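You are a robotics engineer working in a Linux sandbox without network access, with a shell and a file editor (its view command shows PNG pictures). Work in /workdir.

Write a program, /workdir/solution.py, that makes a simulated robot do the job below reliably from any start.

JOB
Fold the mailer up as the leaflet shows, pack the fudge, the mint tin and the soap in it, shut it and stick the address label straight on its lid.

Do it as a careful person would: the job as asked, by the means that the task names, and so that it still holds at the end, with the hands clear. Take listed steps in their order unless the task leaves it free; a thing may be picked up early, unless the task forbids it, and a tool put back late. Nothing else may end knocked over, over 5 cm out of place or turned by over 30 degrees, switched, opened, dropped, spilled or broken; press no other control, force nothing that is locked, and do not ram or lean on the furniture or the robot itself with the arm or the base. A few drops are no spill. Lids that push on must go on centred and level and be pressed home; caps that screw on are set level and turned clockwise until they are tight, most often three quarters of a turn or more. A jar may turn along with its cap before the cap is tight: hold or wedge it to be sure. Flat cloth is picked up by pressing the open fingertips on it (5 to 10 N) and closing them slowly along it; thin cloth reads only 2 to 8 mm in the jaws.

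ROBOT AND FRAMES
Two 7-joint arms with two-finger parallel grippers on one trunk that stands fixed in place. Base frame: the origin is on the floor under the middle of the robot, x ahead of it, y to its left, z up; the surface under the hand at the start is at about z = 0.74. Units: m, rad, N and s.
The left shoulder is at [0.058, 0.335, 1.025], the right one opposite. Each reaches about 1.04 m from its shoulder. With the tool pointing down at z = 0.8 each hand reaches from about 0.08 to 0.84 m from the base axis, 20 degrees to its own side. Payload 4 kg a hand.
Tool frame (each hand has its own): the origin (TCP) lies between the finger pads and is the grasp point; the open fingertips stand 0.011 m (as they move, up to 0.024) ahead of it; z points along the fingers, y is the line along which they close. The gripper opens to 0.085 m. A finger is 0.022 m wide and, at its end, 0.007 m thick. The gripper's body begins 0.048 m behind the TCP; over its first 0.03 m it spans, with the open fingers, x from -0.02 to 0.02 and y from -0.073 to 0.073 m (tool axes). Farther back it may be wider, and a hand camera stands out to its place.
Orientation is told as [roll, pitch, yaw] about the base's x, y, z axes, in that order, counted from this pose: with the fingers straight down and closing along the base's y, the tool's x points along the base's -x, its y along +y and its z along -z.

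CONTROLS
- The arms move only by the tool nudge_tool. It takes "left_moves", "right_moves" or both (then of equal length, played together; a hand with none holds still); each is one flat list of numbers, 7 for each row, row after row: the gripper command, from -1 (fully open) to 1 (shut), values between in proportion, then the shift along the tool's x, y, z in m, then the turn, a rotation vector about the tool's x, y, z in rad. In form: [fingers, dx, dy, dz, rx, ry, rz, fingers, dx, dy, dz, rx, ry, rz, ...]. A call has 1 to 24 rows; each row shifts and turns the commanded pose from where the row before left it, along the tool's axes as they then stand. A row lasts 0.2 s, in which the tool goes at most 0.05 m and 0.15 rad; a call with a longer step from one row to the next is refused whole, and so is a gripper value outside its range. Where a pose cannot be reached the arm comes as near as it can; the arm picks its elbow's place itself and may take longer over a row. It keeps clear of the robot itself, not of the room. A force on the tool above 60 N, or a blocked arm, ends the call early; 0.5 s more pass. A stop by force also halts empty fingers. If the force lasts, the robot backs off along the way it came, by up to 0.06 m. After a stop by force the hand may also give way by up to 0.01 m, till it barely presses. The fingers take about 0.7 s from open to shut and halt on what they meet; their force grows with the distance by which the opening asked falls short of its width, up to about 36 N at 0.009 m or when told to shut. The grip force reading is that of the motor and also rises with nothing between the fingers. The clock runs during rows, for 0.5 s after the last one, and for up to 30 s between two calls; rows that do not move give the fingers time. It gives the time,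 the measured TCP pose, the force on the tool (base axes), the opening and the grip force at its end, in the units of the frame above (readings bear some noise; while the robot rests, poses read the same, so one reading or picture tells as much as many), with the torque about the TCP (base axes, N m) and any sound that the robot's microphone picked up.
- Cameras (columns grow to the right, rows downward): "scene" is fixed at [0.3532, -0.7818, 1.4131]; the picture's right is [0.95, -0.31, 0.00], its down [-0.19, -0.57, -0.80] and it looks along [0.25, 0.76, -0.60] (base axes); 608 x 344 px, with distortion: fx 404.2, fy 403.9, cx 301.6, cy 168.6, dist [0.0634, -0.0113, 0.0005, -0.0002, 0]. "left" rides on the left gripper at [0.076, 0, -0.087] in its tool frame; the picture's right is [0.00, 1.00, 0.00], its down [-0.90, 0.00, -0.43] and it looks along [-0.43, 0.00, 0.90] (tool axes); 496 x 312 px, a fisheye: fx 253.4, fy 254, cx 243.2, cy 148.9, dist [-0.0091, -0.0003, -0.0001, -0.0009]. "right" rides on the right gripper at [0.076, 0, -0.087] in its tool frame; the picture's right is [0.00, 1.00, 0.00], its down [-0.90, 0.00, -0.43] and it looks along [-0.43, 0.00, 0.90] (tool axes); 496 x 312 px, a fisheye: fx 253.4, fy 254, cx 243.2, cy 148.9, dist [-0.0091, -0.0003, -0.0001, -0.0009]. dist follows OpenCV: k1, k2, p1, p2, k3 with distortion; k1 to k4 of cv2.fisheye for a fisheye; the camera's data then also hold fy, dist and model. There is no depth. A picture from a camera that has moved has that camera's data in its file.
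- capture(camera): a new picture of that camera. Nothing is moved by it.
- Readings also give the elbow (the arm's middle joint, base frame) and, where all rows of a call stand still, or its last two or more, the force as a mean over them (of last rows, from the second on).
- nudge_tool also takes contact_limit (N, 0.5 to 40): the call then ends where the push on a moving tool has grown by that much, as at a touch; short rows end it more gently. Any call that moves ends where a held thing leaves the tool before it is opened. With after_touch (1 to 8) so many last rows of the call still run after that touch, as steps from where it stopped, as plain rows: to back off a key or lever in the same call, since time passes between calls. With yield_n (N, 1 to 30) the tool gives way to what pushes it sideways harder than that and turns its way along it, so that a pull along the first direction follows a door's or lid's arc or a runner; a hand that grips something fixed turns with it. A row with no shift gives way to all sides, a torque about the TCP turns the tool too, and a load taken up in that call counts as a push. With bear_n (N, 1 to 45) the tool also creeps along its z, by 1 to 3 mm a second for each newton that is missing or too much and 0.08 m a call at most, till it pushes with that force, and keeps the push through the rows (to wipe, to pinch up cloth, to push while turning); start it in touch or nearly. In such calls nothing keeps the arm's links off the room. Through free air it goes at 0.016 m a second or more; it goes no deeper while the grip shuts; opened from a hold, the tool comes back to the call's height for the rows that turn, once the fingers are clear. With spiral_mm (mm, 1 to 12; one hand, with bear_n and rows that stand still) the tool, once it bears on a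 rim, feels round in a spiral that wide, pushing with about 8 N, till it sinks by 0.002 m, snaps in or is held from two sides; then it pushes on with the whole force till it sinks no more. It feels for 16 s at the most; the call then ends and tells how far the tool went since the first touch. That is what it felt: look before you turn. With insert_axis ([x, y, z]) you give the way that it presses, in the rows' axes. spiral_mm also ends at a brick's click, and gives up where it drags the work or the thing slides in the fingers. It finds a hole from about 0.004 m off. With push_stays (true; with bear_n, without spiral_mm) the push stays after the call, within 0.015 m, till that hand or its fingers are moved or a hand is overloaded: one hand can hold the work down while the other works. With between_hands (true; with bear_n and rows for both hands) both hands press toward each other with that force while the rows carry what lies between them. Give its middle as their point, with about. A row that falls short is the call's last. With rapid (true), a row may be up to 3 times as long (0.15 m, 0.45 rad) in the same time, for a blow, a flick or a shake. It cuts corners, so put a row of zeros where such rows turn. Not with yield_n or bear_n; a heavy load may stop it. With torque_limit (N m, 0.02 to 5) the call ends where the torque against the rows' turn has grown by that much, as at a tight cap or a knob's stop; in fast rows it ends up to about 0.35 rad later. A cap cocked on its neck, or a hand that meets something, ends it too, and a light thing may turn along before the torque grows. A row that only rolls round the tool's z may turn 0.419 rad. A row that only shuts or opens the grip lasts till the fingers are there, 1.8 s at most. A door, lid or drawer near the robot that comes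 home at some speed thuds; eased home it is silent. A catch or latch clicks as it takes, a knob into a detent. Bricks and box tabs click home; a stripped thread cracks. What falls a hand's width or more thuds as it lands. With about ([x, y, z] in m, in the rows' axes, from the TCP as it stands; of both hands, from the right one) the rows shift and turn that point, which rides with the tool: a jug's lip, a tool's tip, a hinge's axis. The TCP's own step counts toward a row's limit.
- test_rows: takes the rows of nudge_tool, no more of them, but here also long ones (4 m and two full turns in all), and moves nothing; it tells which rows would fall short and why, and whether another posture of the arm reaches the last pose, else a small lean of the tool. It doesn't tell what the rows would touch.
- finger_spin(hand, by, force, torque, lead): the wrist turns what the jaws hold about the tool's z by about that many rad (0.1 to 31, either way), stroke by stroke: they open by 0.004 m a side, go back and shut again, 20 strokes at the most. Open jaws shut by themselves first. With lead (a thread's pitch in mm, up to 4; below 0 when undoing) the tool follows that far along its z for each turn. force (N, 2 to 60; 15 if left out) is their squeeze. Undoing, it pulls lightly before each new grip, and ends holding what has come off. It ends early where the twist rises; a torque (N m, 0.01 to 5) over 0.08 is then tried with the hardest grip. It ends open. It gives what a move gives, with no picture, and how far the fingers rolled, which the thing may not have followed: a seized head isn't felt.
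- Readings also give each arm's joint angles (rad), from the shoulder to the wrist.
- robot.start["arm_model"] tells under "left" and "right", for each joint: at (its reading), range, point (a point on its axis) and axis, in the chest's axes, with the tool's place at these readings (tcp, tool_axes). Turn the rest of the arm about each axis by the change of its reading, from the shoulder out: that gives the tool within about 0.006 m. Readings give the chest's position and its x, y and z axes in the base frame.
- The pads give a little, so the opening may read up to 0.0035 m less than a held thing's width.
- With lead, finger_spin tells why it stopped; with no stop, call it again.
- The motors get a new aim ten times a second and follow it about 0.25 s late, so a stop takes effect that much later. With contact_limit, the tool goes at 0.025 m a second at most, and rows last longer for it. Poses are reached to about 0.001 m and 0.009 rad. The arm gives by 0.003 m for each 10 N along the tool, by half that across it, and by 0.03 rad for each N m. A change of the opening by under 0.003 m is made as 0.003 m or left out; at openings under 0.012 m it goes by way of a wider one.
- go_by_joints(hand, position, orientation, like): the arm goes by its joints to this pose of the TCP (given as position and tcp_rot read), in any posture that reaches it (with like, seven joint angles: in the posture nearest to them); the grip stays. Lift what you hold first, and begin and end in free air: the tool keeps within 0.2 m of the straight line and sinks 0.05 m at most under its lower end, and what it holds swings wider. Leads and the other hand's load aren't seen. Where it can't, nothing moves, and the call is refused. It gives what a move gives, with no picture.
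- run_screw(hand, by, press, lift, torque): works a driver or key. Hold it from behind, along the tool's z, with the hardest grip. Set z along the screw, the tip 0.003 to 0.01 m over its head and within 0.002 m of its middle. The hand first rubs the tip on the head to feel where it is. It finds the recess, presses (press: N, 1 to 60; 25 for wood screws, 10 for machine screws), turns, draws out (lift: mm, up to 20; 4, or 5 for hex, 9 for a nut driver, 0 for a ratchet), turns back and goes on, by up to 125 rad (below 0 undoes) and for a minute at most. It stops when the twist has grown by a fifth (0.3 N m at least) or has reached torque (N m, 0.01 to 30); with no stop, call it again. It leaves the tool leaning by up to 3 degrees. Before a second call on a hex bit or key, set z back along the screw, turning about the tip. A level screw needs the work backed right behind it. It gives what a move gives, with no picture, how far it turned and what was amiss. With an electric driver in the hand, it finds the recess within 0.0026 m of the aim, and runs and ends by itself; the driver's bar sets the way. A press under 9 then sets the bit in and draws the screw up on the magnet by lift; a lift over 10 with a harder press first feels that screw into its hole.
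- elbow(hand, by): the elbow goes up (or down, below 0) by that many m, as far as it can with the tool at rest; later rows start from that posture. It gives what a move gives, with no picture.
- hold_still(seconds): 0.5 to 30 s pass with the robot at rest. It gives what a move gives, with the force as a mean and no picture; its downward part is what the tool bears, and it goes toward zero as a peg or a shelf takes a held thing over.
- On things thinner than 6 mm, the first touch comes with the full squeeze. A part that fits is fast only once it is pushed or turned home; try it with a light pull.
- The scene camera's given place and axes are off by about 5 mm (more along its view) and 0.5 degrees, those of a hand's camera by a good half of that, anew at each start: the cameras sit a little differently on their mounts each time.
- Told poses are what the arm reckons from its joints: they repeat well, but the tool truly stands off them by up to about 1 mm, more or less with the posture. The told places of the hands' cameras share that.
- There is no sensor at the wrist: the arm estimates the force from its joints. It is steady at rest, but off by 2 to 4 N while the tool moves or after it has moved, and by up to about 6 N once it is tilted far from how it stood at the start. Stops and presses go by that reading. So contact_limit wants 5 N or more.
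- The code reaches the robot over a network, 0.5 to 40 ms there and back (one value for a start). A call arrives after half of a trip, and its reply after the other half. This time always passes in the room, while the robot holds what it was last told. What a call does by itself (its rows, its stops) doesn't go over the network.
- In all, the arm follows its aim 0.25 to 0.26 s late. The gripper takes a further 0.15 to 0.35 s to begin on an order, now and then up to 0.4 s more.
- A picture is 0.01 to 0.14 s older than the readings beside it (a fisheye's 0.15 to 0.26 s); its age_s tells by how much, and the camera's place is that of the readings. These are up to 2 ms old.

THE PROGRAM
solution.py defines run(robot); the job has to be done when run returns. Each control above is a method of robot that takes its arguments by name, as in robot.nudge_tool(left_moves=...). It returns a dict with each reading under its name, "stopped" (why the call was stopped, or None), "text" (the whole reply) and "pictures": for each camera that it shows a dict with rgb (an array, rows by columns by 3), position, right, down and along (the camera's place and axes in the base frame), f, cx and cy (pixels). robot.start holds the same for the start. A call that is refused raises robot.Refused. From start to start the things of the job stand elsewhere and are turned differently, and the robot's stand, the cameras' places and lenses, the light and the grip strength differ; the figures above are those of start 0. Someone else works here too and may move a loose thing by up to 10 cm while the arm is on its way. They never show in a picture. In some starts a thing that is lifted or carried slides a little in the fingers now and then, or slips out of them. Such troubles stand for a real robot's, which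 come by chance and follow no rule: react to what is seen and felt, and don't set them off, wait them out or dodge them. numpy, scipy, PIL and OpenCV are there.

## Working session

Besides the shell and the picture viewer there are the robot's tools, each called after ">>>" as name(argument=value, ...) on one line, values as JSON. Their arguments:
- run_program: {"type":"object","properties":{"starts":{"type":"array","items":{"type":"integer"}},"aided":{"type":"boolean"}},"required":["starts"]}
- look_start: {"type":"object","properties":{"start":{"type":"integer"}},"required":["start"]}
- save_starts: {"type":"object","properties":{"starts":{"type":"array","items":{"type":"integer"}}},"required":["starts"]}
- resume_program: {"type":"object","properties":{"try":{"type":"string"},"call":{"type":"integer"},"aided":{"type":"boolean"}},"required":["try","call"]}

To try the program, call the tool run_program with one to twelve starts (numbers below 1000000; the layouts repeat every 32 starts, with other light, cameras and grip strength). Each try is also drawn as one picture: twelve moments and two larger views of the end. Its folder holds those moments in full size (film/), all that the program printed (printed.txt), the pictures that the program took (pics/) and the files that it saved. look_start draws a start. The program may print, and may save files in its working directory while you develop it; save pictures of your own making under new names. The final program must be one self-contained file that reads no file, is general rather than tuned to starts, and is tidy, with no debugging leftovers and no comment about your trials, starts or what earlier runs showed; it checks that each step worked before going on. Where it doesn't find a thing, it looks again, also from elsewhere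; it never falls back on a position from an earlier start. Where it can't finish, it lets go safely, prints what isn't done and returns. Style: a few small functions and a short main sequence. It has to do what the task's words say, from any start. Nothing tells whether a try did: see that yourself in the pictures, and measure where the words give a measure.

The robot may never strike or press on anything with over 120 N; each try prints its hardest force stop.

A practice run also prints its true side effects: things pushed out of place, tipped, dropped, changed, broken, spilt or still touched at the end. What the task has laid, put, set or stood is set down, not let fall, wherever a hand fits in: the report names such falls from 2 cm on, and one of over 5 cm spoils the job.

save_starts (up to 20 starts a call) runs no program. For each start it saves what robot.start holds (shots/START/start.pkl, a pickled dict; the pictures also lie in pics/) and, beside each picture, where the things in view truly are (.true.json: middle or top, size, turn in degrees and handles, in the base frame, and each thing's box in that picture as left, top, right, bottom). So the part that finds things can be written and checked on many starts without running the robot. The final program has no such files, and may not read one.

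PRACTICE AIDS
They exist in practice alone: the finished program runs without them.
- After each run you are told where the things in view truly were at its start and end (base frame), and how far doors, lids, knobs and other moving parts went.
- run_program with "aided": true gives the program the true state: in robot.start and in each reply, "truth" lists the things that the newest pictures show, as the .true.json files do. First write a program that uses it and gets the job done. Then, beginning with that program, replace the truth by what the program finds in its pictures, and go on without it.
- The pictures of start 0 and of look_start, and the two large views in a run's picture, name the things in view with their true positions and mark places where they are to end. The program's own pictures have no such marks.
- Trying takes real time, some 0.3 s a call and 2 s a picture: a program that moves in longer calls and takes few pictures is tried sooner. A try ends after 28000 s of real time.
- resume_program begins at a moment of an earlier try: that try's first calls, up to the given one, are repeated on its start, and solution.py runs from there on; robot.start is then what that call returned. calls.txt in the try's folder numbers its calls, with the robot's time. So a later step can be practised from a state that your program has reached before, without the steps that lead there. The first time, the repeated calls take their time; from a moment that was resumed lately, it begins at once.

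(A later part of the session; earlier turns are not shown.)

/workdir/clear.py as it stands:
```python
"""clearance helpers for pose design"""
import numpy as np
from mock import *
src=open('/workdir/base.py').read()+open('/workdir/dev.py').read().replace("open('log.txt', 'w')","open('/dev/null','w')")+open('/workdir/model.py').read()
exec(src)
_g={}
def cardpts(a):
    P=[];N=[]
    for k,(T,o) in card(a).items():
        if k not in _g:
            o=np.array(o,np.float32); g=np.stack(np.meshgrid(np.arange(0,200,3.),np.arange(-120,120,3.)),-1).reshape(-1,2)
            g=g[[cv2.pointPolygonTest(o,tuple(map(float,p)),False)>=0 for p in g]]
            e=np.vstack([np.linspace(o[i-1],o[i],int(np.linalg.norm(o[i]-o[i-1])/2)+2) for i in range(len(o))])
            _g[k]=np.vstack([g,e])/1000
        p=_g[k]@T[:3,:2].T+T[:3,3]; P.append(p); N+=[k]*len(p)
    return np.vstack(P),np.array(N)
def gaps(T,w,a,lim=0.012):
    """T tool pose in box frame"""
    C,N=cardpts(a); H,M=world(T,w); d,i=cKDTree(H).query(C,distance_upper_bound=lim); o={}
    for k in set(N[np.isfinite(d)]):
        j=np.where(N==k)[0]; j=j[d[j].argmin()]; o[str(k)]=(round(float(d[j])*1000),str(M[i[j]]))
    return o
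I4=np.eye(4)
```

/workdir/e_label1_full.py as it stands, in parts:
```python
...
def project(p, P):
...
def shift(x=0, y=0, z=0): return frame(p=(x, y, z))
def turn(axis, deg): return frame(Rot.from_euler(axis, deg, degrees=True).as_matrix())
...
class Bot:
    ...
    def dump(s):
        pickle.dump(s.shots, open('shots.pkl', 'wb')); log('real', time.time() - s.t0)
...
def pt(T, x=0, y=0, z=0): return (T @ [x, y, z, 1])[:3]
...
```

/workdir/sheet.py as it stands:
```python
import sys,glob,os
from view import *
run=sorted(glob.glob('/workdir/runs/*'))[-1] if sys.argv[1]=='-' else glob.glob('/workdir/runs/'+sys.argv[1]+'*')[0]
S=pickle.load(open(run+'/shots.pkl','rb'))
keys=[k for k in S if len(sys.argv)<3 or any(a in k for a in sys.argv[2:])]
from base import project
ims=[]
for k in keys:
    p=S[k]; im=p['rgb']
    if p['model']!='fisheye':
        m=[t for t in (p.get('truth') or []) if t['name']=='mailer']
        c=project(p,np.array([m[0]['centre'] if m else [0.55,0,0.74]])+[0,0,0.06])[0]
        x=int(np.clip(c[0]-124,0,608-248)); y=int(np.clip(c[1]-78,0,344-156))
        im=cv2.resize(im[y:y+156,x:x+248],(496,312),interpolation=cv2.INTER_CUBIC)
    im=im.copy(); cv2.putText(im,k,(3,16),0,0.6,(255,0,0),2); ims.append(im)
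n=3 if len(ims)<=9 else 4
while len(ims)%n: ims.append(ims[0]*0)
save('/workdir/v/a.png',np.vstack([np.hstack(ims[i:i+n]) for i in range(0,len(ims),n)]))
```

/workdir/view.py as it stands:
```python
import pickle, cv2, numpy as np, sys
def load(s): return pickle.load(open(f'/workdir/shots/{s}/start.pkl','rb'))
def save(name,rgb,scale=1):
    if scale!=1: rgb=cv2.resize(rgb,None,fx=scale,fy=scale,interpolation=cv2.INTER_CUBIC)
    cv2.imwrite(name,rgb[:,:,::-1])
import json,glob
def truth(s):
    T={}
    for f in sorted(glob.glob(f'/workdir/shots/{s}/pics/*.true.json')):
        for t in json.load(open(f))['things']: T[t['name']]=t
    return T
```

```bash
cd /workdir && for d in $(ls -d runs/* | tail -4); do echo $d; grep -v '^  snap.*t[0-9]*$' $d/log.txt | grep -v '^wait' ; done
```

```text
runs/052_start21
v1 t2 l:e-0.5,0.4,0.2 F-0,-1,-0 w85 r:e0.4,0.4,-0.0 F0,0,0 w85 | (0.505, -0.048, -54.0, 0)
v t6 l:e-0.4,0.4,-0.4 F-2,-1,1 w85 r:e0.2,0.3,-0.8 F-0,-1,-0 w85
   >> left hand out of reach, approached as far as the arm can: row 7 (row 7: joint 6, 7 at its end (1 is at the shoulder); short by 0.008 m and 0.122 rad)
v t10 l:e0.0,0.0,0.0 F-3,-1,0 w85 r:e0.0,0.0,0.0 F-1,-1,0 w85
   >> left hand out of reach, approached as far as the arm can: row 1 (row 1: joint 6, 7 at its end (1 is at the shoulder); short by 0.005 m and 0.122 rad)
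v t11 l:e0.0,0.0,0.0 F-2,-2,-0 w85 r:e0.0,0.0,0.0 F-0,-0,0 w85
   >> left hand out of reach, approached as far as the arm can: row 1 (row 1: joint 6, 7 at its end (1 is at the shoulder); short by 0.006 m and 0.14 rad)
v t13 l:e0.0,0.0,0.0 F-2,-2,-0 w85 r:e0.0,0.0,0.0 F0,0,-0 w85
press t18 r:e0.9,-0.6,5.5 F-2,-2,10 w86
rot-18 t19 r:e2.6,-0.3,5.6 F-1,-1,8 w86 | (0.503, -0.046, -54.0, 0)
rot-36 t20 r:e2.4,-0.3,5.6 F0,-2,8 w86 | (0.5, -0.044, -54.0, 0)
tr1 t21 r:e2.8,-1.5,5.6 F2,-5,6 w86 | (0.492, -0.02, -55.0, 0)
tr2 t22 r:e2.8,-2.1,5.6 F-0,-4,8 w86 | (0.483, 0.004, -55.0, 0)
tr3 t24 r:e2.8,-2.2,5.5 F1,-3,7 w86 | (0.475, 0.024, -55.0, 0)
  snap 12r t25 | (0.475, 0.025, -55.0, 0)
real 33.50199818611145
runs/052_start29
v1 t3 l:e-0.1,0.9,-0.0 F-1,2,0 w85 r:e0.8,0.7,-0.2 F0,-2,2 w85 | (0.521, 0.125, -160.0, 0)
v t6 l:e-0.7,0.4,0.0 F0,-0,1 w85 r:e0.9,0.1,0.9 F-1,-3,2 w85
   >> left hand out of reach, approached as far as the arm can: row 8 (row 8: joint 6, 7 at its end (1 is at the shoulder); short by 0.007 m and 0.105 rad)
v t10 l:e0.0,0.0,0.0 F-0,1,-0 w85 r:e0.0,0.0,0.0 F-1,-3,2 w85
   >> left hand out of reach, approached as far as the arm can: row 1 (row 1: joint 6, 7 at its end (1 is at the shoulder); short by 0.005 m and 0.122 rad)
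v t12 l:e0.0,0.0,0.0 F1,2,0 w85 r:e0.0,0.0,0.0 F-2,-2,2 w85
   >> left hand out of reach, approached as far as the arm can: row 1 (row 1: joint 6, 7 at its end (1 is at the shoulder); short by 0.008 m and 0.122 rad)
v t14 l:e0.0,0.0,0.0 F1,1,-0 w85 r:e0.0,0.0,0.0 F-0,-2,1 w85
press t18 l:e1.2,0.2,5.2 F-3,1,11 w86
   >> left hand out of reach, approached as far as the arm can: row 3 (row 3: joint 7 at its end (1 is at the shoulder); short by 0.0 m and 0.087 rad)
rot23 t19 l:e0.0,0.0,0.0 F1,2,8 w86 | (0.519, 0.125, -160.0, 0)
   >> left hand out of reach, approached as far as the arm can: row 1 (row 1: joint 7 at its end (1 is at the shoulder); short by 0.002 m and 0.122 rad)
rot47 t20 l:e0.0,0.0,0.0 F2,2,9 w86
   >> left hand out of reach, approached as far as the arm can: row 1 (row 1: joint 7 at its end (1 is at the shoulder); short by 0.001 m and 0.122 rad)
rot70 t21 l:e0.0,0.0,0.0 F2,2,10 w86
   >> left hand out of reach, approached as far as the arm can: row 1 (row 1: joint 7 at its end (1 is at the shoulder); short by 0.004 m and 0.105 rad)
tr1 t21 l:e0.0,0.0,0.0 F4,3,7 w86 | (0.518, 0.124, -160.0, 0)
   >> left hand out of reach, approached as far as the arm can: row 1 (row 1: joint 7 at its end (1 is at the shoulder); short by 0.008 m and 0.105 rad)
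tr2 t22 l:e0.0,0.0,0.0 F5,4,8 w86
   >> left hand out of reach, approached as far as the arm can: row 1 (row 1: joint 7 at its end (1 is at the shoulder); short by 0.011 m and 0.105 rad)
tr3 t23 l:e0.0,0.0,0.0 F4,3,10 w86 | (0.517, 0.124, -159.0, 0)
  snap 13l t24 | (0.516, 0.124, -159.0, 0)
real 31.694173574447632
runs/052_start3
v1 t2 l:e-0.3,0.3,-0.2 F0,1,-0 w85 r:e-0.0,0.1,0.2 F-1,0,-1 w85 | (0.498, -0.136, -15.0, 0)
v t5 l:e-0.3,-0.9,-0.7 F-1,1,1 w85 r:e0.4,0.1,-0.2 F-2,-1,-0 w85
v t9 l:e0.3,-0.1,-0.7 F-2,-2,-1 w85 r:e0.1,-0.6,0.4 F-1,1,-1 w85
v t13 l:e0.5,0.2,0.2 F0,2,0 w85 r:e0.1,0.2,0.8 F0,1,-1 w85
v t19 l:e0.7,-0.4,0.0 F-1,0,-0 w85 r:e-0.2,-0.1,0.6 F-0,-2,0 w85
press t23 r:e0.3,0.1,5.0 F-3,-2,10 w86
rot-19 t24 r:e1.9,0.3,5.1 F-2,-0,8 w86 | (0.496, -0.135, -15.0, 0)
rot-38 t26 r:e1.9,-0.1,5.0 F-2,-1,8 w86 | (0.495, -0.134, -15.0, 0)
rot-56 t27 r:e1.2,-0.1,4.5 F-1,-1,8 w86 | (0.494, -0.133, -15.0, 0)
rot-75 t28 r:e1.4,0.8,4.6 F0,0,5 w86 | (0.494, -0.13, -16.0, 0)
tr1 t29 r:e2.5,-1.6,4.5 F-0,-4,5 w86 | (0.487, -0.106, -16.0, 0)
tr2 t30 r:e1.9,-2.3,4.6 F2,-4,8 w86 | (0.481, -0.086, -15.0, 0)
tr3 t31 r:e3.0,-1.8,4.4 F0,-6,7 w86 | (0.476, -0.063, -14.0, 0)
  snap 14r t32 | (0.475, -0.063, -14.0, 0)
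real 43.112974882125854
runs/052_start6
v1 t2 l:e-0.1,0.1,0.5 F0,1,-1 w85 r:e-0.6,0.1,-0.0 F1,1,0 w85 | (0.63, -0.032, 74.0, 0)
v t4 l:e0.5,-0.2,-0.6 F-1,-0,-1 w85 r:e-0.2,0.1,-0.1 F1,2,1 w85
v t8 l:e0.8,0.1,-0.3 F-0,0,-1 w85 r:e-0.1,0.4,-0.4 F0,3,-2 w85
v t12 l:e0.5,-0.4,0.4 F-1,-0,-0 w85 r:e0.1,0.4,0.4 F0,1,1 w85
v t19 l:e0.1,0.4,0.8 F1,-0,-0 w85 r:e0.3,0.1,0.3 F1,2,2 w85
press t23 r:e-0.1,1.4,5.6 F-2,-1,10 w86
rot-23 t24 r:e2.1,0.9,5.6 F0,-1,7 w86 | (0.628, -0.032, 73.0, 0)
rot-47 t25 r:e2.0,0.6,5.5 F2,-1,7 w86 | (0.626, -0.032, 73.0, 0)
rot-70 t26 r:e1.1,1.8,5.3 F1,-1,8 w86 | (0.626, -0.031, 72.0, 0)
rot-94 t27 r:e1.0,2.0,5.3 F-0,-1,6 w86 | (0.625, -0.03, 72.0, 0)
rot-117 t28 r:e1.1,1.8,5.3 F1,-2,8 w86
rot-141 t30 r:e1.2,1.7,5.3 F-0,0,8 w86 | (0.621, -0.033, 71.0, 0)
rot-164 t31 r:e2.6,1.3,5.7 F3,-0,7 w86 | (0.615, -0.035, 70.0, 0)
tr1 t32 r:e2.6,-1.2,5.5 F2,-4,9 w86 | (0.607, -0.013, 71.0, 0)
tr2 t33 r:e2.1,-1.0,5.4 F2,-3,7 w86 | (0.601, 0.004, 71.0, 0)
tr3 t34 r:e2.7,-1.2,5.4 F-1,-4,7 w86 | (0.596, 0.021, 71.0, 0)
real 51.4548237323761
```

```bash
cd /workdir && python3 -c "
from view import *
np.set_printoptions(precision=2,suppress=True,linewidth=200)
for s in range(32):
    S=load(s); print(s,np.array(S['left_position']),np.array(S['left_joint angles']),np.array(S['right_position']),np.array(S['right_joint angles']),np.array(S['chest position'])*1000, truth(s)['mailer']['foot_top_z'][0]) if s in (0,2,3,4,6,15,21,29,30) else 0
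print(set(truth(s)['mailer']['foot_top_z'][0] for s in range(32)), set(round(load(s)['chest position'][2],3) for s in range(32)))
print(S['arm_model']['left'])
"
```

```text
0 [0.5  0.22 1.  ] [-0.3   0.53 -0.88  1.5   0.41  1.31  2.52] [ 0.45 -0.11  1.06] [ 0.22  0.37 -0.45  1.4   0.16  1.41  2.47] [  -0.2    0.  1024.9] 0.74
2 [0.49 0.24 1.05] [-0.07  0.33 -0.38  1.46  0.12  1.37  2.83] [ 0.44 -0.14  1.05] [-0.04  0.35 -0.7   1.52  0.23  1.35  2.46] [  -0.1   -0.  1024.8] 0.74
3 [0.49 0.23 1.01] [-0.18  0.43 -0.61  1.52  0.26  1.27  2.67] [ 0.51 -0.17  1.02] [-0.14  0.55 -0.8   1.38  0.39  1.37  2.49] [   0.    -0.2 1024.8] 0.74
4 [0.49 0.24 1.07] [-0.29  0.41 -0.77  1.39  0.28  1.46  2.67] [ 0.52 -0.15  0.98] [ 0.    0.59 -0.64  1.4   0.35  1.27  2.48] [   0.1   -0.1 1024.7] 0.74
6 [0.42 0.18 1.07] [ 0.04  0.22 -0.43  1.56  0.09  1.38  2.66] [ 0.43 -0.16  1.08] [-0.13  0.32 -0.78  1.46  0.22  1.45  2.5 ] [   0.2   -0.1 1024.7] 0.74
15 [0.53 0.24 0.98] [-0.45  0.78 -1.24  1.43  0.74  1.45  2.35] [ 0.45 -0.12  1.04] [ 0.09  0.39 -0.61  1.47  0.23  1.35  2.42] [   0.     0.  1024.8] 0.74
21 [0.53 0.33 0.99] [ 0.62  0.57  1.05  1.51 -0.5   1.35 -2.67] [ 0.52 -0.14  0.99] [ 0.04  0.57 -0.6   1.35  0.33  1.32  2.49] [   0.    -0.  1024.7] 0.74
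29 [0.53 0.4  1.05] [ 0.39  0.48  0.88  1.37 -0.37  1.45 -2.66] [ 0.46 -0.04  0.99] [ 0.45  0.5  -0.29  1.41  0.14  1.25  2.39] [  -0.1    0.1 1024.5] 0.74
30 [0.56 0.31 1.  ] [-0.52  0.71 -1.06  1.36  0.61  1.42  2.62] [ 0.52 -0.17  0.99] [-0.11  0.58 -0.78  1.41  0.41  1.31  2.45] [   0.1    0.1 1024.7] 0.74
{0.74} {1.025, 1.024}
{'at': [0.39916, 0.37106, 0.84212, 1.653, -0.28903, 1.24721, -2.64016], 'range': [[-3.05433, 3.05433], [-2.19911, 2.19911], [-3.05433, 3.05433], [0.03491, 2.53073], [-3.05433, 3.05433], [-2.04204, 2.04204], [-3.05433, 3.05433]], 'point': [[0.06, 0.33, -0.1284], [0.0621, 0.335, 0.0], [0.1349, 0.3112, 0.1961], [0.2076, 0.2759, 0.3904], [0.3833, 0.3654, 0.3226], [0.4715, 0.4136, 0.289], [0.4717, 0.4135, 0.1215]], 'axis': [[0.0, 0.0, -1.0], [0.3886, 0.9214, 0.0], [0.3341, -0.1409, 0.9319], [-0.3819, 0.8837, 0.2706], [0.8314, 0.4564, -0.3171], [-0.4811, 0.8767, 0.0002], [0.0007, 0.0006, -1.0]], 'slides': [False, False, False, False, False, False, False], 'tcp': [0.4717, 0.4136, -0.0205], 'tool_axes': [[-1.0, -0.0005, -0.0007], [-0.0005, 1.0, 0.0006], [0.0007, 0.0006, -1.0]]}
```

```bash
cd /workdir
sed -i 's/glob.glob(.\/workdir\/runs\/.+sys.argv\[1\]+.\*.)\[0\]/sorted(glob.glob("\/workdir\/runs\/"+sys.argv[1]+"*"))[0]/' sheet.py; python3 sheet.py 052_start6
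```

```text
(no output)
```

View /workdir/v/a.png

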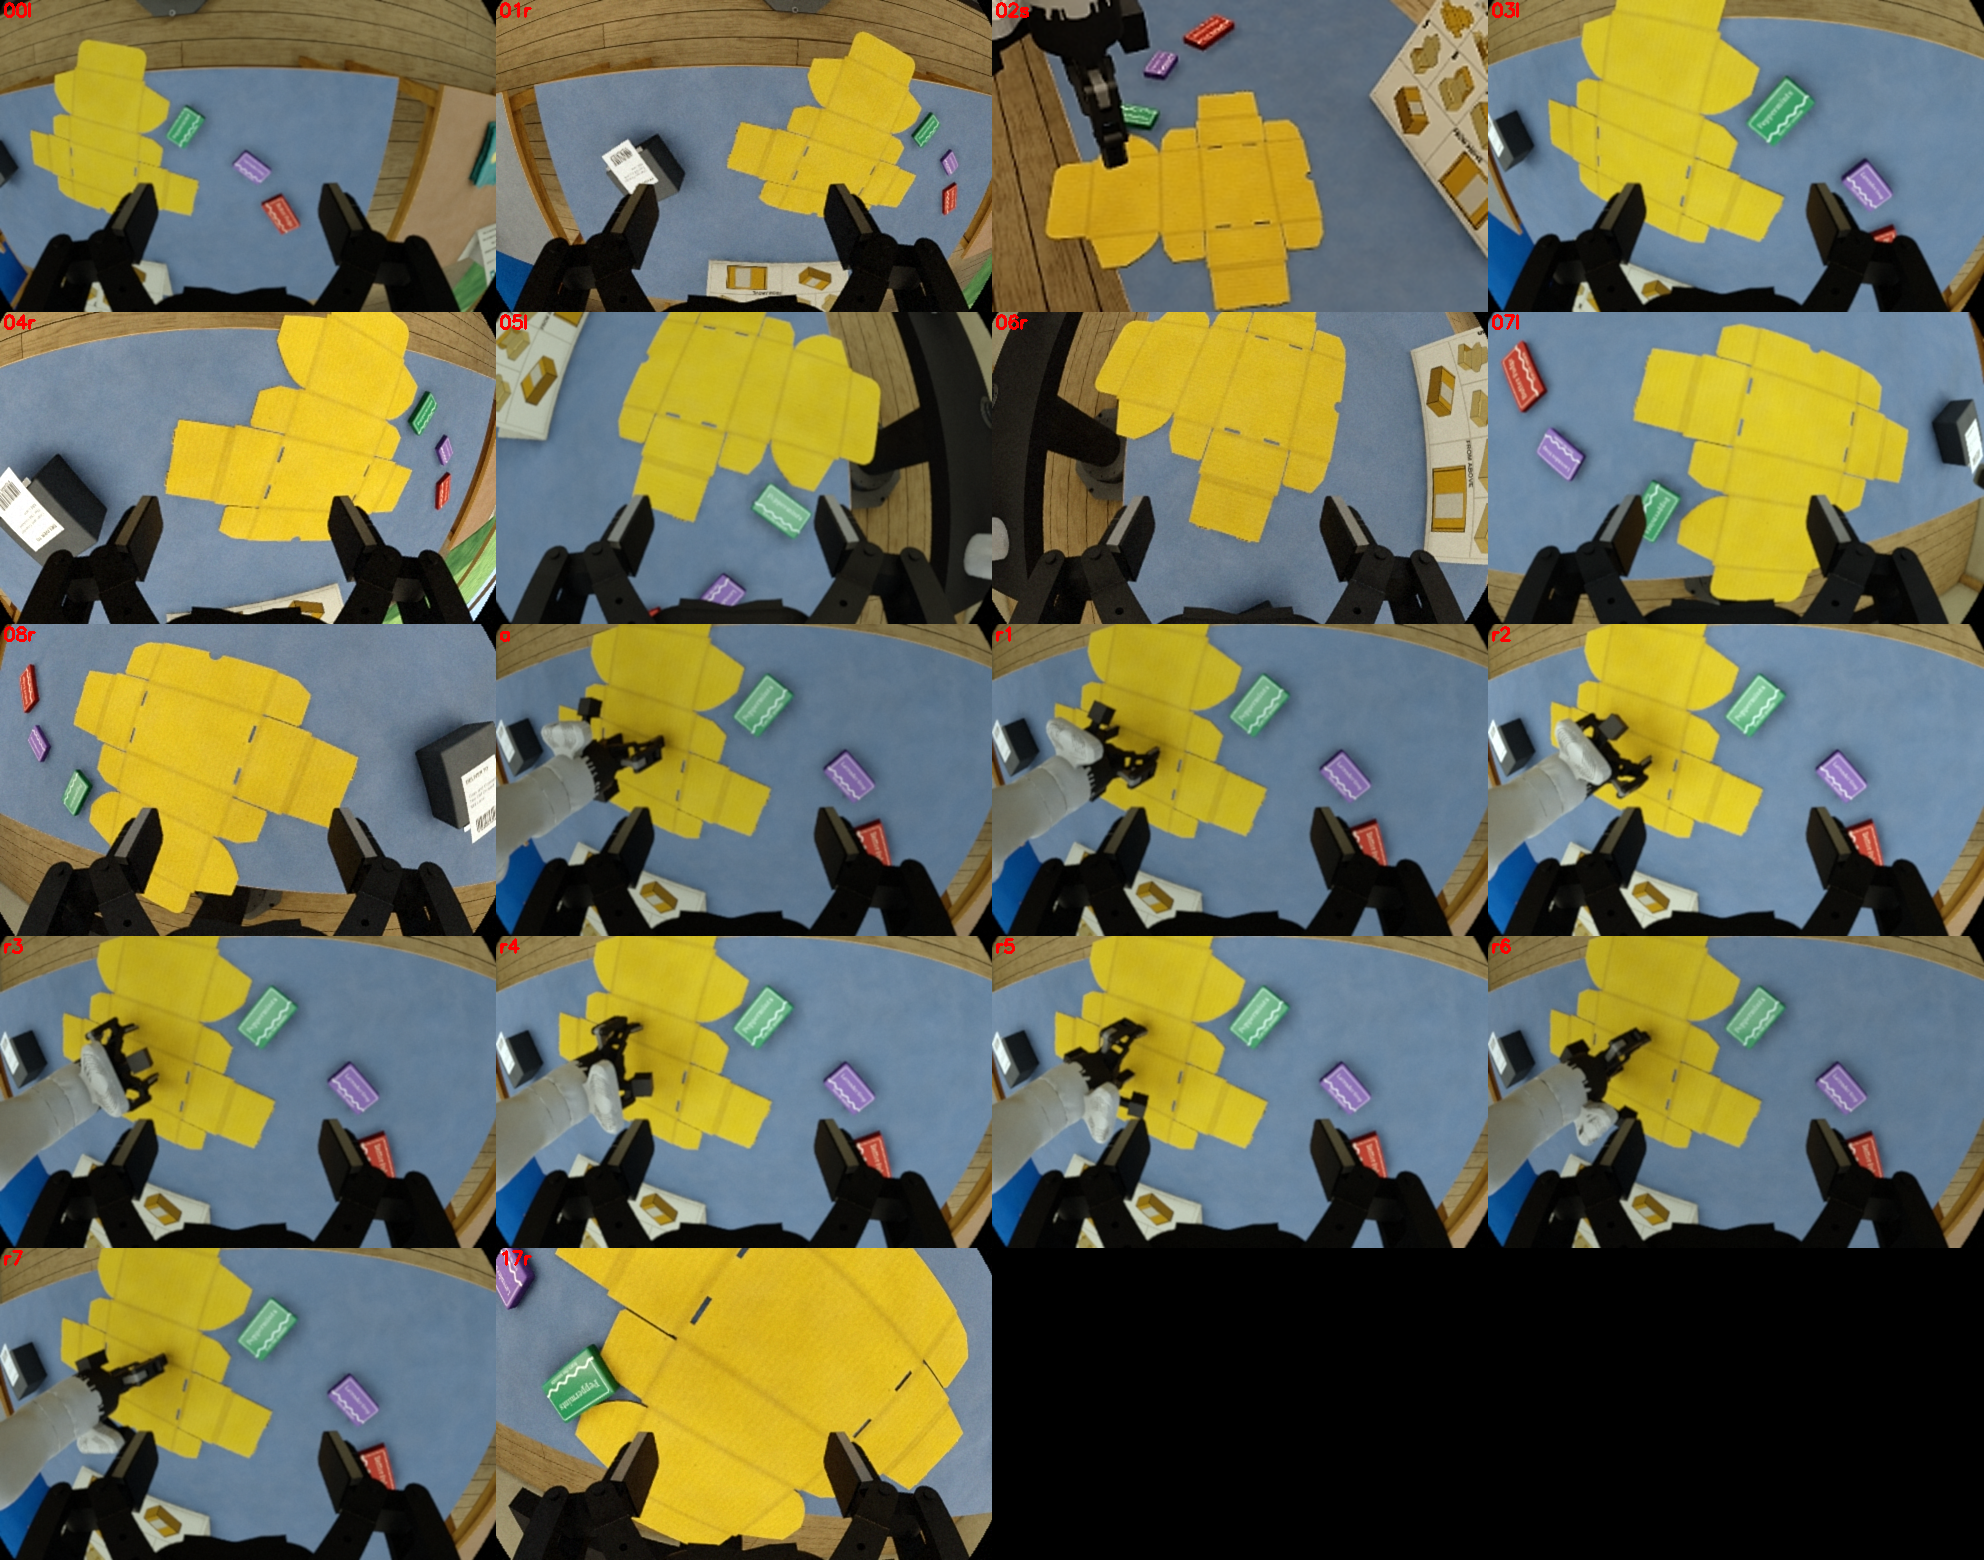

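```bash
cd /workdir && cat > col.py <<'E'
from view import *
from clear import *
import collections
D=collections.defaultdict(list)
def samp(p,P,k):
    uv=project(p,P); h,w=p['rgb'].shape[:2]
    ok=(uv[:,0]>2)&(uv[:,0]<w-3)&(uv[:,1]>2)&(uv[:,1]<(180 if p['model']=='fisheye' else h-3))
    if ok.mean()<0.5: return
    uv=np.round(uv[ok]).astype(int); c=np.median(p['rgb'][uv[:,1],uv[:,0]],0)
    D[k].append(cv2.cvtColor(np.float32(c/255).reshape(1,1,3),cv2.COLOR_RGB2HSV)[0,0])
for s in range(32):
    S=load(s); T=truth(s)
    for cam,p in S['pictures'].items():
        for n in ('mailer','fudge','mint tin','soap','address label'):
            t=T[n]; B=shift(*t['centre'])@turn('z',t['yaw'])
            g=np.array([pt(B,x*t['size'][0],y*t['size'][1],t['size'][2]/2) for x in np.linspace(-.35,.35,9) for y in np.linspace(-.35,.35,9)])
            samp(p,g,n)
            if n=='mailer': samp(p,np.array([pt(B,x,y) for x in (-.2,.2) for y in np.linspace(.08,.25,20)]),'table')
np.set_printoptions(precision=2)
for k,v in D.items():
    v=np.array(v)
    if k=='fudge': v[:,0]=(v[:,0]+180)%360-180
    if k!='address label': v=v[(v[:,1]>0.12)&(v[:,2]>.15)]
    print(k,len(v)); print(np.percentile(v,[0,3,10,50,90,97,100],0).T)
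E
python3 col.py; python3 - <<'E'
import glob,pickle
for d in sorted(glob.glob('/workdir/runs/*15')):
    try: S=pickle.load(open(d+'/shots.pkl','rb')); print(d[-11:-8],len(S),end='; ')
    except: pass
E
python3 sheet.py 043
```

```text
mailer 86
[[43.89 44.91 45.86 47.87 51.38 52.64 60.  ]
 [ 0.53  0.59  0.64  0.81  0.86  0.88  0.89]
 [ 0.66  0.71  0.75  0.87  0.99  1.    1.  ]]
table 61
[[ 61.71 196.72 206.67 215.27 219.69 222.67 224.12]
 [  0.16   0.18   0.2    0.26   0.34   0.38   0.4 ]
 [  0.39   0.42   0.46   0.56   0.72   0.79   0.88]]
fudge 49
[[-32.73  -2.09   4.     6.67   8.32   9.58  10.08]
 [  0.15   0.39   0.52   0.67   0.74   0.77   0.89]
 [  0.3    0.5    0.56   0.68   0.8    0.82   0.83]]
mint tin 67
[[109.09 128.66 133.44 145.91 159.08 193.86 206.84]
 [  0.13   0.23   0.27   0.47   0.56   0.66   0.68]
 [  0.18   0.38   0.46   0.6    0.72   0.78   0.83]]
soap 74
[[ 24.   220.77 261.39 274.02 287.44 292.3  308.57]
 [  0.17   0.22   0.24   0.3    0.36   0.39   0.42]
 [  0.24   0.39   0.52   0.7    0.8    0.92   0.94]]
address label 50
[[  0.    10.57  25.45  42.86 173.25 186.36 300.  ]
 [  0.     0.     0.01   0.04   0.12   0.17   0.2 ]
 [  0.18   0.53   0.8    0.92   1.     1.     1.  ]]
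009 2; 010 7; 011 5; 012 5; 013 9; 014 6; 015 0; 017 5; 018 7; 019 7; 020 7; 021 1; 022 7; 023 9; 024 9; 025 7; 026 7; 027 7; 028 9; 029 9; 030 5; 031 6; 032 6; 033 2; 034 3; 035 6; 036 4; 037 3; 038 4; 039 4; 040 3; 041 6; 042 7; 043 11; 044 6; 045 6; 046 5; 047 11; 048 12; 049 8; 050 13; 051 7; 
```

View /workdir/v/a.png

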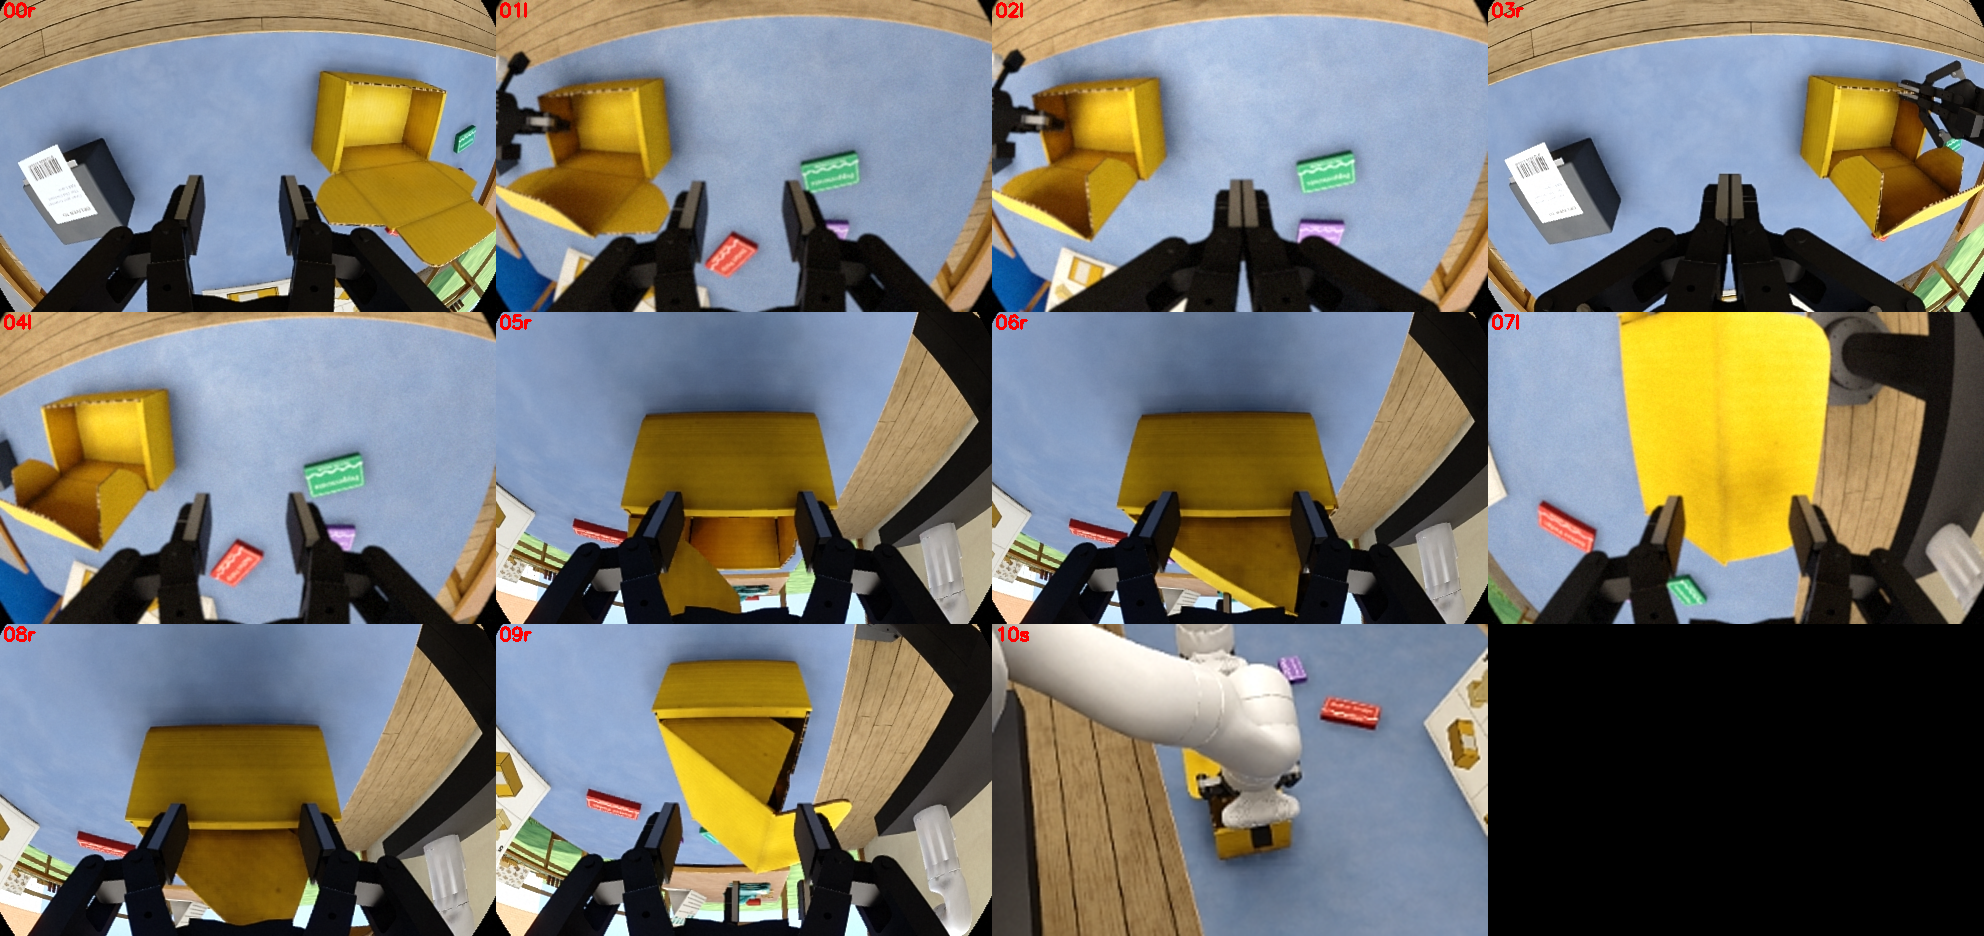

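```bash
mkdir -p /workdir/src && cd /workdir && cat > src/1_geo.py <<'E'
"""Fold a mailer, pack three goods in it, shut it and label it.

Poses are 4 x 4 matrices, lengths are in m and angles in degrees. The mailer's frame lies on the
table under the middle of its base: X to its right, Y to its back, z up. A hand and the side of the
mailer that it works on are both told by a sign: LEFT or RIGHT.
"""
import re

import cv2
import numpy as np
from numpy.linalg import inv, norm
from scipy.ndimage import map_coordinates
from scipy.spatial.transform import Rotation

LEFT, RIGHT, FRONT, BACK = -1, 1, -1, 1
HANDS = {LEFT: 'left', RIGHT: 'right'}
TABLE = 0.74
CARD = 0.0025
GOODS = {'mint tin': (0.080, 0.048), 'soap': (0.074, 0.046), 'fudge': (0.110, 0.054)}
GOODS_HEIGHT = 0.016
LABEL, FEEDER_HEIGHT = (0.076, 0.100), 0.0758
HUES = {'table': (195, 235), 'mailer': (39, 66), 'mint tin': (105, 180), 'soap': (245, 315), 'fudge': (-20, 17)}


class Failed(Exception):
    """A step of the job could not be done."""


# ---------------------------------------------------------------- geometry

def sin(a):
    return np.sin(np.radians(a))


def cos(a):
    return np.cos(np.radians(a))


def frame(rotation=np.eye(3), place=(0, 0, 0)):
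    pose = np.eye(4)
    pose[:3, :3], pose[:3, 3] = rotation, place
    return pose


def shift(x=0, y=0, z=0):
    return frame(place=(x, y, z))


def turn(axis, a):
    return frame(cv2.Rodrigues(np.radians(a) * np.eye(3)['xyz'.index(axis)])[0])


def fold(a):
    return turn('y', -a)


def point(pose, x=0, y=0, z=0):
    return (pose @ [x, y, z, 1])[:3]


def on_table(x, y, yaw=-90, **_):
    """A frame on the table. At -90 degrees its Y points away from the robot."""
    return shift(x, y, TABLE) @ turn('z', yaw)


def twist(a, b):
    return Rotation.from_matrix(a[:3, :3].T @ b[:3, :3]).as_rotvec()


def blend(a, b, t):
    return frame(a[:3, :3] @ cv2.Rodrigues(t * twist(a, b))[0], point(a) + t * (point(b) - point(a)))


def wrap(a, low=-180, period=360):
    return (a - low) % period + low


# ---------------------------------------------------------------- the things' shapes

def wall_hinge(end):
    return shift(0, end * 0.059, CARD / 2) @ turn('z', end * 90)


def side_hinge(side):
    return shift(side * 0.0983, 0, CARD / 2) @ turn('z', 90 - side * 90)


def ear_hinge(side, end, wall):
    return wall_hinge(end) @ fold(wall) @ shift(0, -side * end * 0.095) @ turn('z', -side * end * 90)


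def plates(name, state):
    """A thing as plates (frame, outline in mm, thickness); state holds the mailer's crease angles."""
    def strip(length, half, start=0):
        return (start, -half), (length, -half), (length, half), (start, half)

    def crease(*key):
        return fold(state.get(key, 0))

    if name != 'mailer':
        size, z, thick = (LABEL, FEEDER_HEIGHT, 0) if name == 'label' else (GOODS[name], GOODS_HEIGHT / 2, GOODS_HEIGHT)
        return [(shift(z=z + state.get('z', 0)), strip(500 * size[0], 500 * size[1], -500 * size[0]), thick)]
    ear = (0, 2), (49, 2.5), (53, 6), (53, 50.5), (29, 64.5), (0, 66)
    wing = (0, 2.5), (9, 4.5), (22, 10.5), (35, 20.5), (46, 33), (59, 52), (59, 87), (0, 108)
    flap = (0, -81.5), (42, -81.5), (56, -75.5), (62, -61.5), (62, 61.5), (56, 75.5), (42, 81.5), (0, 81.5)
    lid = wall_hinge(BACK) @ crease('wall', BACK) @ shift(0.069) @ crease('lid')
    parts = [(shift(z=CARD / 2), strip(98.3, 59, -98.3)), (lid, strip(114.7, 87)),
             (lid @ shift(0.1147) @ crease('flap'), flap)]
    for s in (-1, 1):
        outer = side_hinge(s) @ crease('outer', s)
        top = outer @ shift(0.069) @ crease('top', s)
        parts += [(wall_hinge(s) @ crease('wall', s), strip(68.5 + s / 2, 95)), (outer, strip(69, 59)),
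                  (top, strip(6.9, 55.5)), (top @ shift(0.0069) @ crease('inner', s), strip(65.3, 53)),
                  (lid @ shift(0, -s * 0.087) @ turn('z', -s * 90) @ crease('wing', s), [(x, s * y) for x, y in wing])]
        parts += [(ear_hinge(s, end, state.get(('wall', end), 0)) @ crease('ear', s, end),
                   [(x, s * end * y) for x, y in ear]) for end in (FRONT, BACK)]
    return [(pose, outline, CARD) for pose, outline in parts]


@functools.lru_cache(None)
def rim(outline, thick):
    """Points along a plate's edge, on both faces."""
    corners = np.array(outline) / 1000
    edge = np.vstack([np.linspace(a, b, int(norm(b - a) / 0.004) + 1, endpoint=False)
                      for a, b in zip(corners, np.roll(corners, -1, 0))])
    return np.array([(x, y, z, 1) for z in (-thick / 2, thick / 2) for x, y in edge])


def rims(name, state):
    """The edge points of all of a thing's plates in the base frame, and where each plate's points end."""
    place = on_table(state['x'], state['y'], state['yaw'])
    each = [rim(tuple(outline), thick) @ (place @ pose)[:3].T for pose, outline, thick in plates(name, state)]
    return np.vstack(each), np.cumsum([len(points) for points in each])[:-1]

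E
sed -i 's/^import re$/import functools\nimport re/' src/1_geo.py
cat > src/2_see.py <<'E'

# ---------------------------------------------------------------- seeing

ZOOM = 2


def distance_to(mask):
    return cv2.distanceTransform(np.uint8(~mask), cv2.DIST_L2, 5)


def blobs(mask):
    """The mask's connected patches, largest first."""
    _, labels, stats, _ = cv2.connectedComponentsWithStats(np.uint8(mask), connectivity=4)
    return [labels == i + 1 for i in np.argsort(-stats[1:, cv2.CC_STAT_AREA])[:6]]


class View:
    """A hand camera's picture. mounts holds how far each camera sits off its told place."""

    def __init__(self, hand, picture, mounts):
        self.hand, self.picture, self.mounts = hand, picture, mounts
        self.told = frame(np.array([picture[k] for k in ('right', 'down', 'along')]).T, picture['position'])
        rgb = cv2.resize(cv2.GaussianBlur(np.float32(picture['rgb']) / 255, (0, 0), 0.6), None, fx=ZOOM, fy=ZOOM)
        self.hue, self.sat, self.light = cv2.split(cv2.cvtColor(rgb, cv2.COLOR_RGB2HSV))
        blue = self.tinted('table') & (self.sat > 0.12) & (self.light > 0.25)
        self.light /= np.median(self.light[blue]) if blue.any() else 0.6

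    def tinted(self, name):
        return wrap(self.hue, HUES[name][0]) < HUES[name][1]

    def mask(self, name):
        if name == 'label':
            return (self.sat < 0.25) & (self.light > 1.15) & ~self.mask('table')
        if name == 'mailer':
            yellow = self.tinted(name) & (self.light > 0.3) & (self.sat > 0.4)
            return yellow & (self.sat > 0.72 * np.percentile(self.sat[yellow], 75)) if yellow.any() else yellow
        return self.tinted(name) & (self.light > 0.3) & (self.sat > (0.35 if name == 'fudge' else 0.14))

    def sides(self, name):
        """+1 where the picture shows the thing, -1 where it shows something behind it, 0 where it can't tell."""
        clear = (self.light > 0.35) & (self.sat > 0.14) if name != 'label' else True
        return np.where(self.mask(name), 1, -np.int8(clear))

    def pixels(self, points, trial=()):
        mounts = {**self.mounts, **dict(trial)}
        off = np.array([mounts.get((kind, self.hand, i), 0.0) for kind in ('offset', 'tilt') for i in range(3)])
        camera = self.told @ frame(cv2.Rodrigues(np.radians(off[3:]))[0], off[:3])
        x, y, z = ((points - point(camera)) @ camera[:3, :3]).T
        p, r = self.picture, np.hypot(x, y) + 1e-9
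        angle = np.minimum(np.arctan2(r, z), 1.4)
        scale = angle * np.polyval([*p['dist'][::-1], 1], angle ** 2) / r
        return (np.stack([p['f'] * x * scale + p['cx'], p['fy'] * y * scale + p['cy']], 1) + 0.5) * ZOOM - 0.5

    def sample(self, image, points, trial=(), order=0):
        return map_coordinates(image, self.pixels(points, trial).T[::-1], order=order)

    def draw(self, points, ends, trial=()):
        image = np.zeros(self.hue.shape, np.uint8)
        for plate in np.split(np.int32(np.round(self.pixels(points, trial) * 16)), ends):
            cv2.fillConvexPoly(image, cv2.convexHull(plate), 1, shift=4)
        return image


def search(views, name, state, ranges):
    """Try each of the state's values in turn over its range, keeping what covers the thing's colour best."""
    sides = [np.float32(view.sides(name)) for view in views]

    def cover(trial):
        shape = rims(name, trial)
        return sum(cv2.sumElems(cv2.copyTo(side, view.draw(*shape)))[0] for view, side in zip(views, sides))

    for key, offsets in ranges:
        state = max(({**state, key: state.get(key, 0) + d} for d in sorted(offsets, key=abs)), key=cover)
    return state


def fit(views, name, state, spread):
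    """Lay the thing's outline on its outline in the views. spread tells how unsure each free value is.

    Returns the state and the share of the visible outline that agrees with it."""
    keys, scale = list(spread), np.array(list(spread.values()))
    start, x = np.array([state.get(key, 0) for key in keys]), np.zeros(len(keys) + len(views))
    sides = [view.sides(name) for view in views]
    near = [(distance_to(side > 0), distance_to(side < 0)) for side in sides]
    fields = [cv2.GaussianBlur(a - b, (0, 0), 1) / ZOOM for a, b in near]
    visible = [np.minimum(a, b) < 2 * ZOOM for a, b in near]

    def trial(x):
        return {**state, **dict(zip(keys, start + x[:len(keys)] * scale))}

    def misses(x, chosen):
        points = rims(name, trial(x))[0]
        return np.concatenate([view.sample(field, points[on], trial(x), 1) + 0.3 * swell
                               for view, field, on, swell in zip(views, fields, chosen, x[len(keys):])])

    for slack in (8, 5, 3, 2, 1.5, 1, 0.7, 0.7, 0.7):
        points, ends = rims(name, trial(x))
        inner = [cv2.erode(view.draw(points, ends, trial(x)), np.ones((3, 3))) for view in views]
        chosen = [view.sample(seen & (core == 0), points, trial(x)) for view, seen, core in zip(views, visible, inner)]
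        miss = misses(x, chosen)
        if len(miss) < 20:
            return state, 0
        slope = np.array([(misses(x + 0.02 * unit, chosen) - miss) / 0.02 for unit in np.eye(len(x))])
        weighted = slope * 0.2 / (1 + (miss / slack) ** 2) ** 2
        x -= np.linalg.solve(weighted @ slope.T + np.eye(len(x)), weighted @ miss + x)
    return trial(x), np.mean(abs(miss) < 1.5)

E
cat > off.py <<'E'
"""offline helpers"""
import glob,pickle,time,sys
from view import load,truth,save
exec(''.join(open(f).read() for f in sorted(glob.glob('/workdir/src/[0-9]_*.py'))))
np.set_printoptions(precision=2,suppress=True,linewidth=200)
def overlay(v,name,st,col=(255,0,0),im=None):
    im=cv2.resize(v.picture['rgb'],None,fx=ZOOM,fy=ZOOM,interpolation=cv2.INTER_CUBIC) if im is None else im
    m=v.draw(*rims(name,st)); im[(m>0)&(cv2.erode(m,np.ones((3,3)))==0)]=col
    return im
def grid(ims,n,f='v/a.png',scale=1):
    ims=list(ims)
    while len(ims)%n: ims.append(ims[0]*0)
    im=np.vstack([np.hstack(ims[i:i+n]) for i in range(0,len(ims),n)])
    if scale!=1: im=cv2.resize(im,None,fx=scale,fy=scale,interpolation=cv2.INTER_AREA)
    save('/workdir/'+f,im)
CAL={(k,h,i):s for k,s in (('offset',0.003),('tilt',0.4)) for h in HANDS for i in range(3)}
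E
cat > t1.py <<'E'
from off import *
out={}
for s in (6,3,21,29):
    S=pickle.load(open(f'runs/052_start{s}/shots.pkl','rb')); M={}
    V=[View(LEFT if k[-1]=='l' else RIGHT,p,M) for k,p in S.items() if k[:2].isdigit() and int(k[:2])<9 and k[-1]!='s']
    t=truth(s)['mailer']; st=dict(x=t['centre'][0]+.01,y=t['centre'][1]-.005,yaw=t['yaw']+2)
    t0=time.time()
    st,q=fit(V,'mailer',st,dict(x=.02,y=.02,yaw=5)); print(s,t['centre'],t['yaw'],np.array([st['x']*1000,st['y']*1000,st['yaw']]),q,time.time()-t0)
    st,q=fit(V,'mailer',st,{**dict(x=.02,y=.02,yaw=5),**CAL}); print('   ',np.array([st['x']*1000,st['y']*1000,st['yaw']]),q,time.time()-t0, np.array([st[k]*(1000 if k[0]=='offset' else 1) for k in CAL]))
    M.update({k:st[k] for k in CAL})
    for v in V:
        a,q=fit([v],'mailer',st,dict(x=.02,y=.02,yaw=5)); print('      ',np.array([(a['x']-st['x'])*1000,(a['y']-st['y'])*1000,a['yaw']-st['yaw'],q]),end='')
    print(); out[s]=(st,M)
    if s==6: grid([overlay(v,'mailer',st) for v in V[2:6]],2)
pickle.dump(out,open('v/cal.pkl','wb'))
E
python3 t1.py
```

```text
6 [0.63, -0.032, 0.741] 74.0 [630.37 -33.38  73.85] 0.44880485194434533 0.7141685485839844
    [629.62 -32.15  73.63] 0.7147464612076688 1.5871577262878418 [ 3.8   2.   -5.8  -1.53  2.08 -1.08 -0.03  0.24  0.13 -0.09 -0.12  0.04]
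       [-0.72 -0.12 -0.03  0.73]       [-0.1  -0.13 -0.03  0.68]       [0.3  0.51 0.03 0.84]       [-0.13 -0.06 -0.02  0.73]       [0.42 0.11 0.11 0.69]       [-0.24 -0.18  0.04  0.63]       [0.41 0.73 0.09 0.72]       [-0.02 -0.8  -0.03  0.69]
3 [0.498, -0.136, 0.741] -15.0 [ 498.76 -135.88  -14.84] 0.6077704021866458 0.571415901184082
    [ 498.91 -135.98  -14.75] 0.8452822816956437 1.3844707012176514 [ 2.38  1.06  4.94 -0.21 -0.31 -0.35 -0.01  0.23 -0.27 -0.05  0.06 -0.04]
       [-0.34 -0.1  -0.02  0.88]       [-0.45  0.4  -0.15  0.79]       [ 0.09 -0.04 -0.02  0.92]       [-0.3  -0.24 -0.08  0.84]       [ 0.6  -0.17  0.14  0.91]       [ 0.23  0.31 -0.16  0.82]       [ 0.35 -0.2   0.08  0.91]       [-0.24  0.02  0.06  0.77]
21 [0.505, -0.048, 0.741] -54.0 [507.95 -49.68 -53.76] 0.7140468227424749 0.7821707725524902
    [506.33 -47.35 -53.63] 0.8469098469098469 1.5892550945281982 [-0.89  0.07  6.2   0.23 -1.23 -2.21  0.19  0.11 -0.06  0.21  0.04 -0.17]
       [ 0.33 -0.67  0.12  0.8 ]       [-0.15  0.33 -0.13  0.9 ]       [-0.03  0.22 -0.02  0.79]       [-0.42  0.05 -0.04  0.89]       [0.04 0.04 0.01 0.87]       [ 0.28 -0.37  0.06  0.88]       [ 0.19 -0.12  0.06  0.86]       [-0.01 -0.3   0.1   0.77]
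29 [0.521, 0.125, 0.741] -160.0 [ 518.58  123.5  -160.02] 0.5629930132972729 0.5517573356628418
    [ 521.85  124.38 -160.1 ] 0.8377832622840475 1.3003137111663818 [ 0.37  3.33  3.1  -1.17  4.08  0.66  0.07  0.01 -0.05 -0.05  0.11  0.17]
       [ 0.16 -0.69  0.09  0.78]       [-0.44 -0.27  0.16  0.88]       [-0.31  0.24  0.08  0.84]       [-0.19  0.02  0.02  0.92]       [ 0.19  0.15 -0.07  0.77]       [ 0.24  0.06 -0.05  0.91]       [ 0.21  0.08 -0.07  0.76]       [ 0.09  0.02 -0.02  0.89]
```

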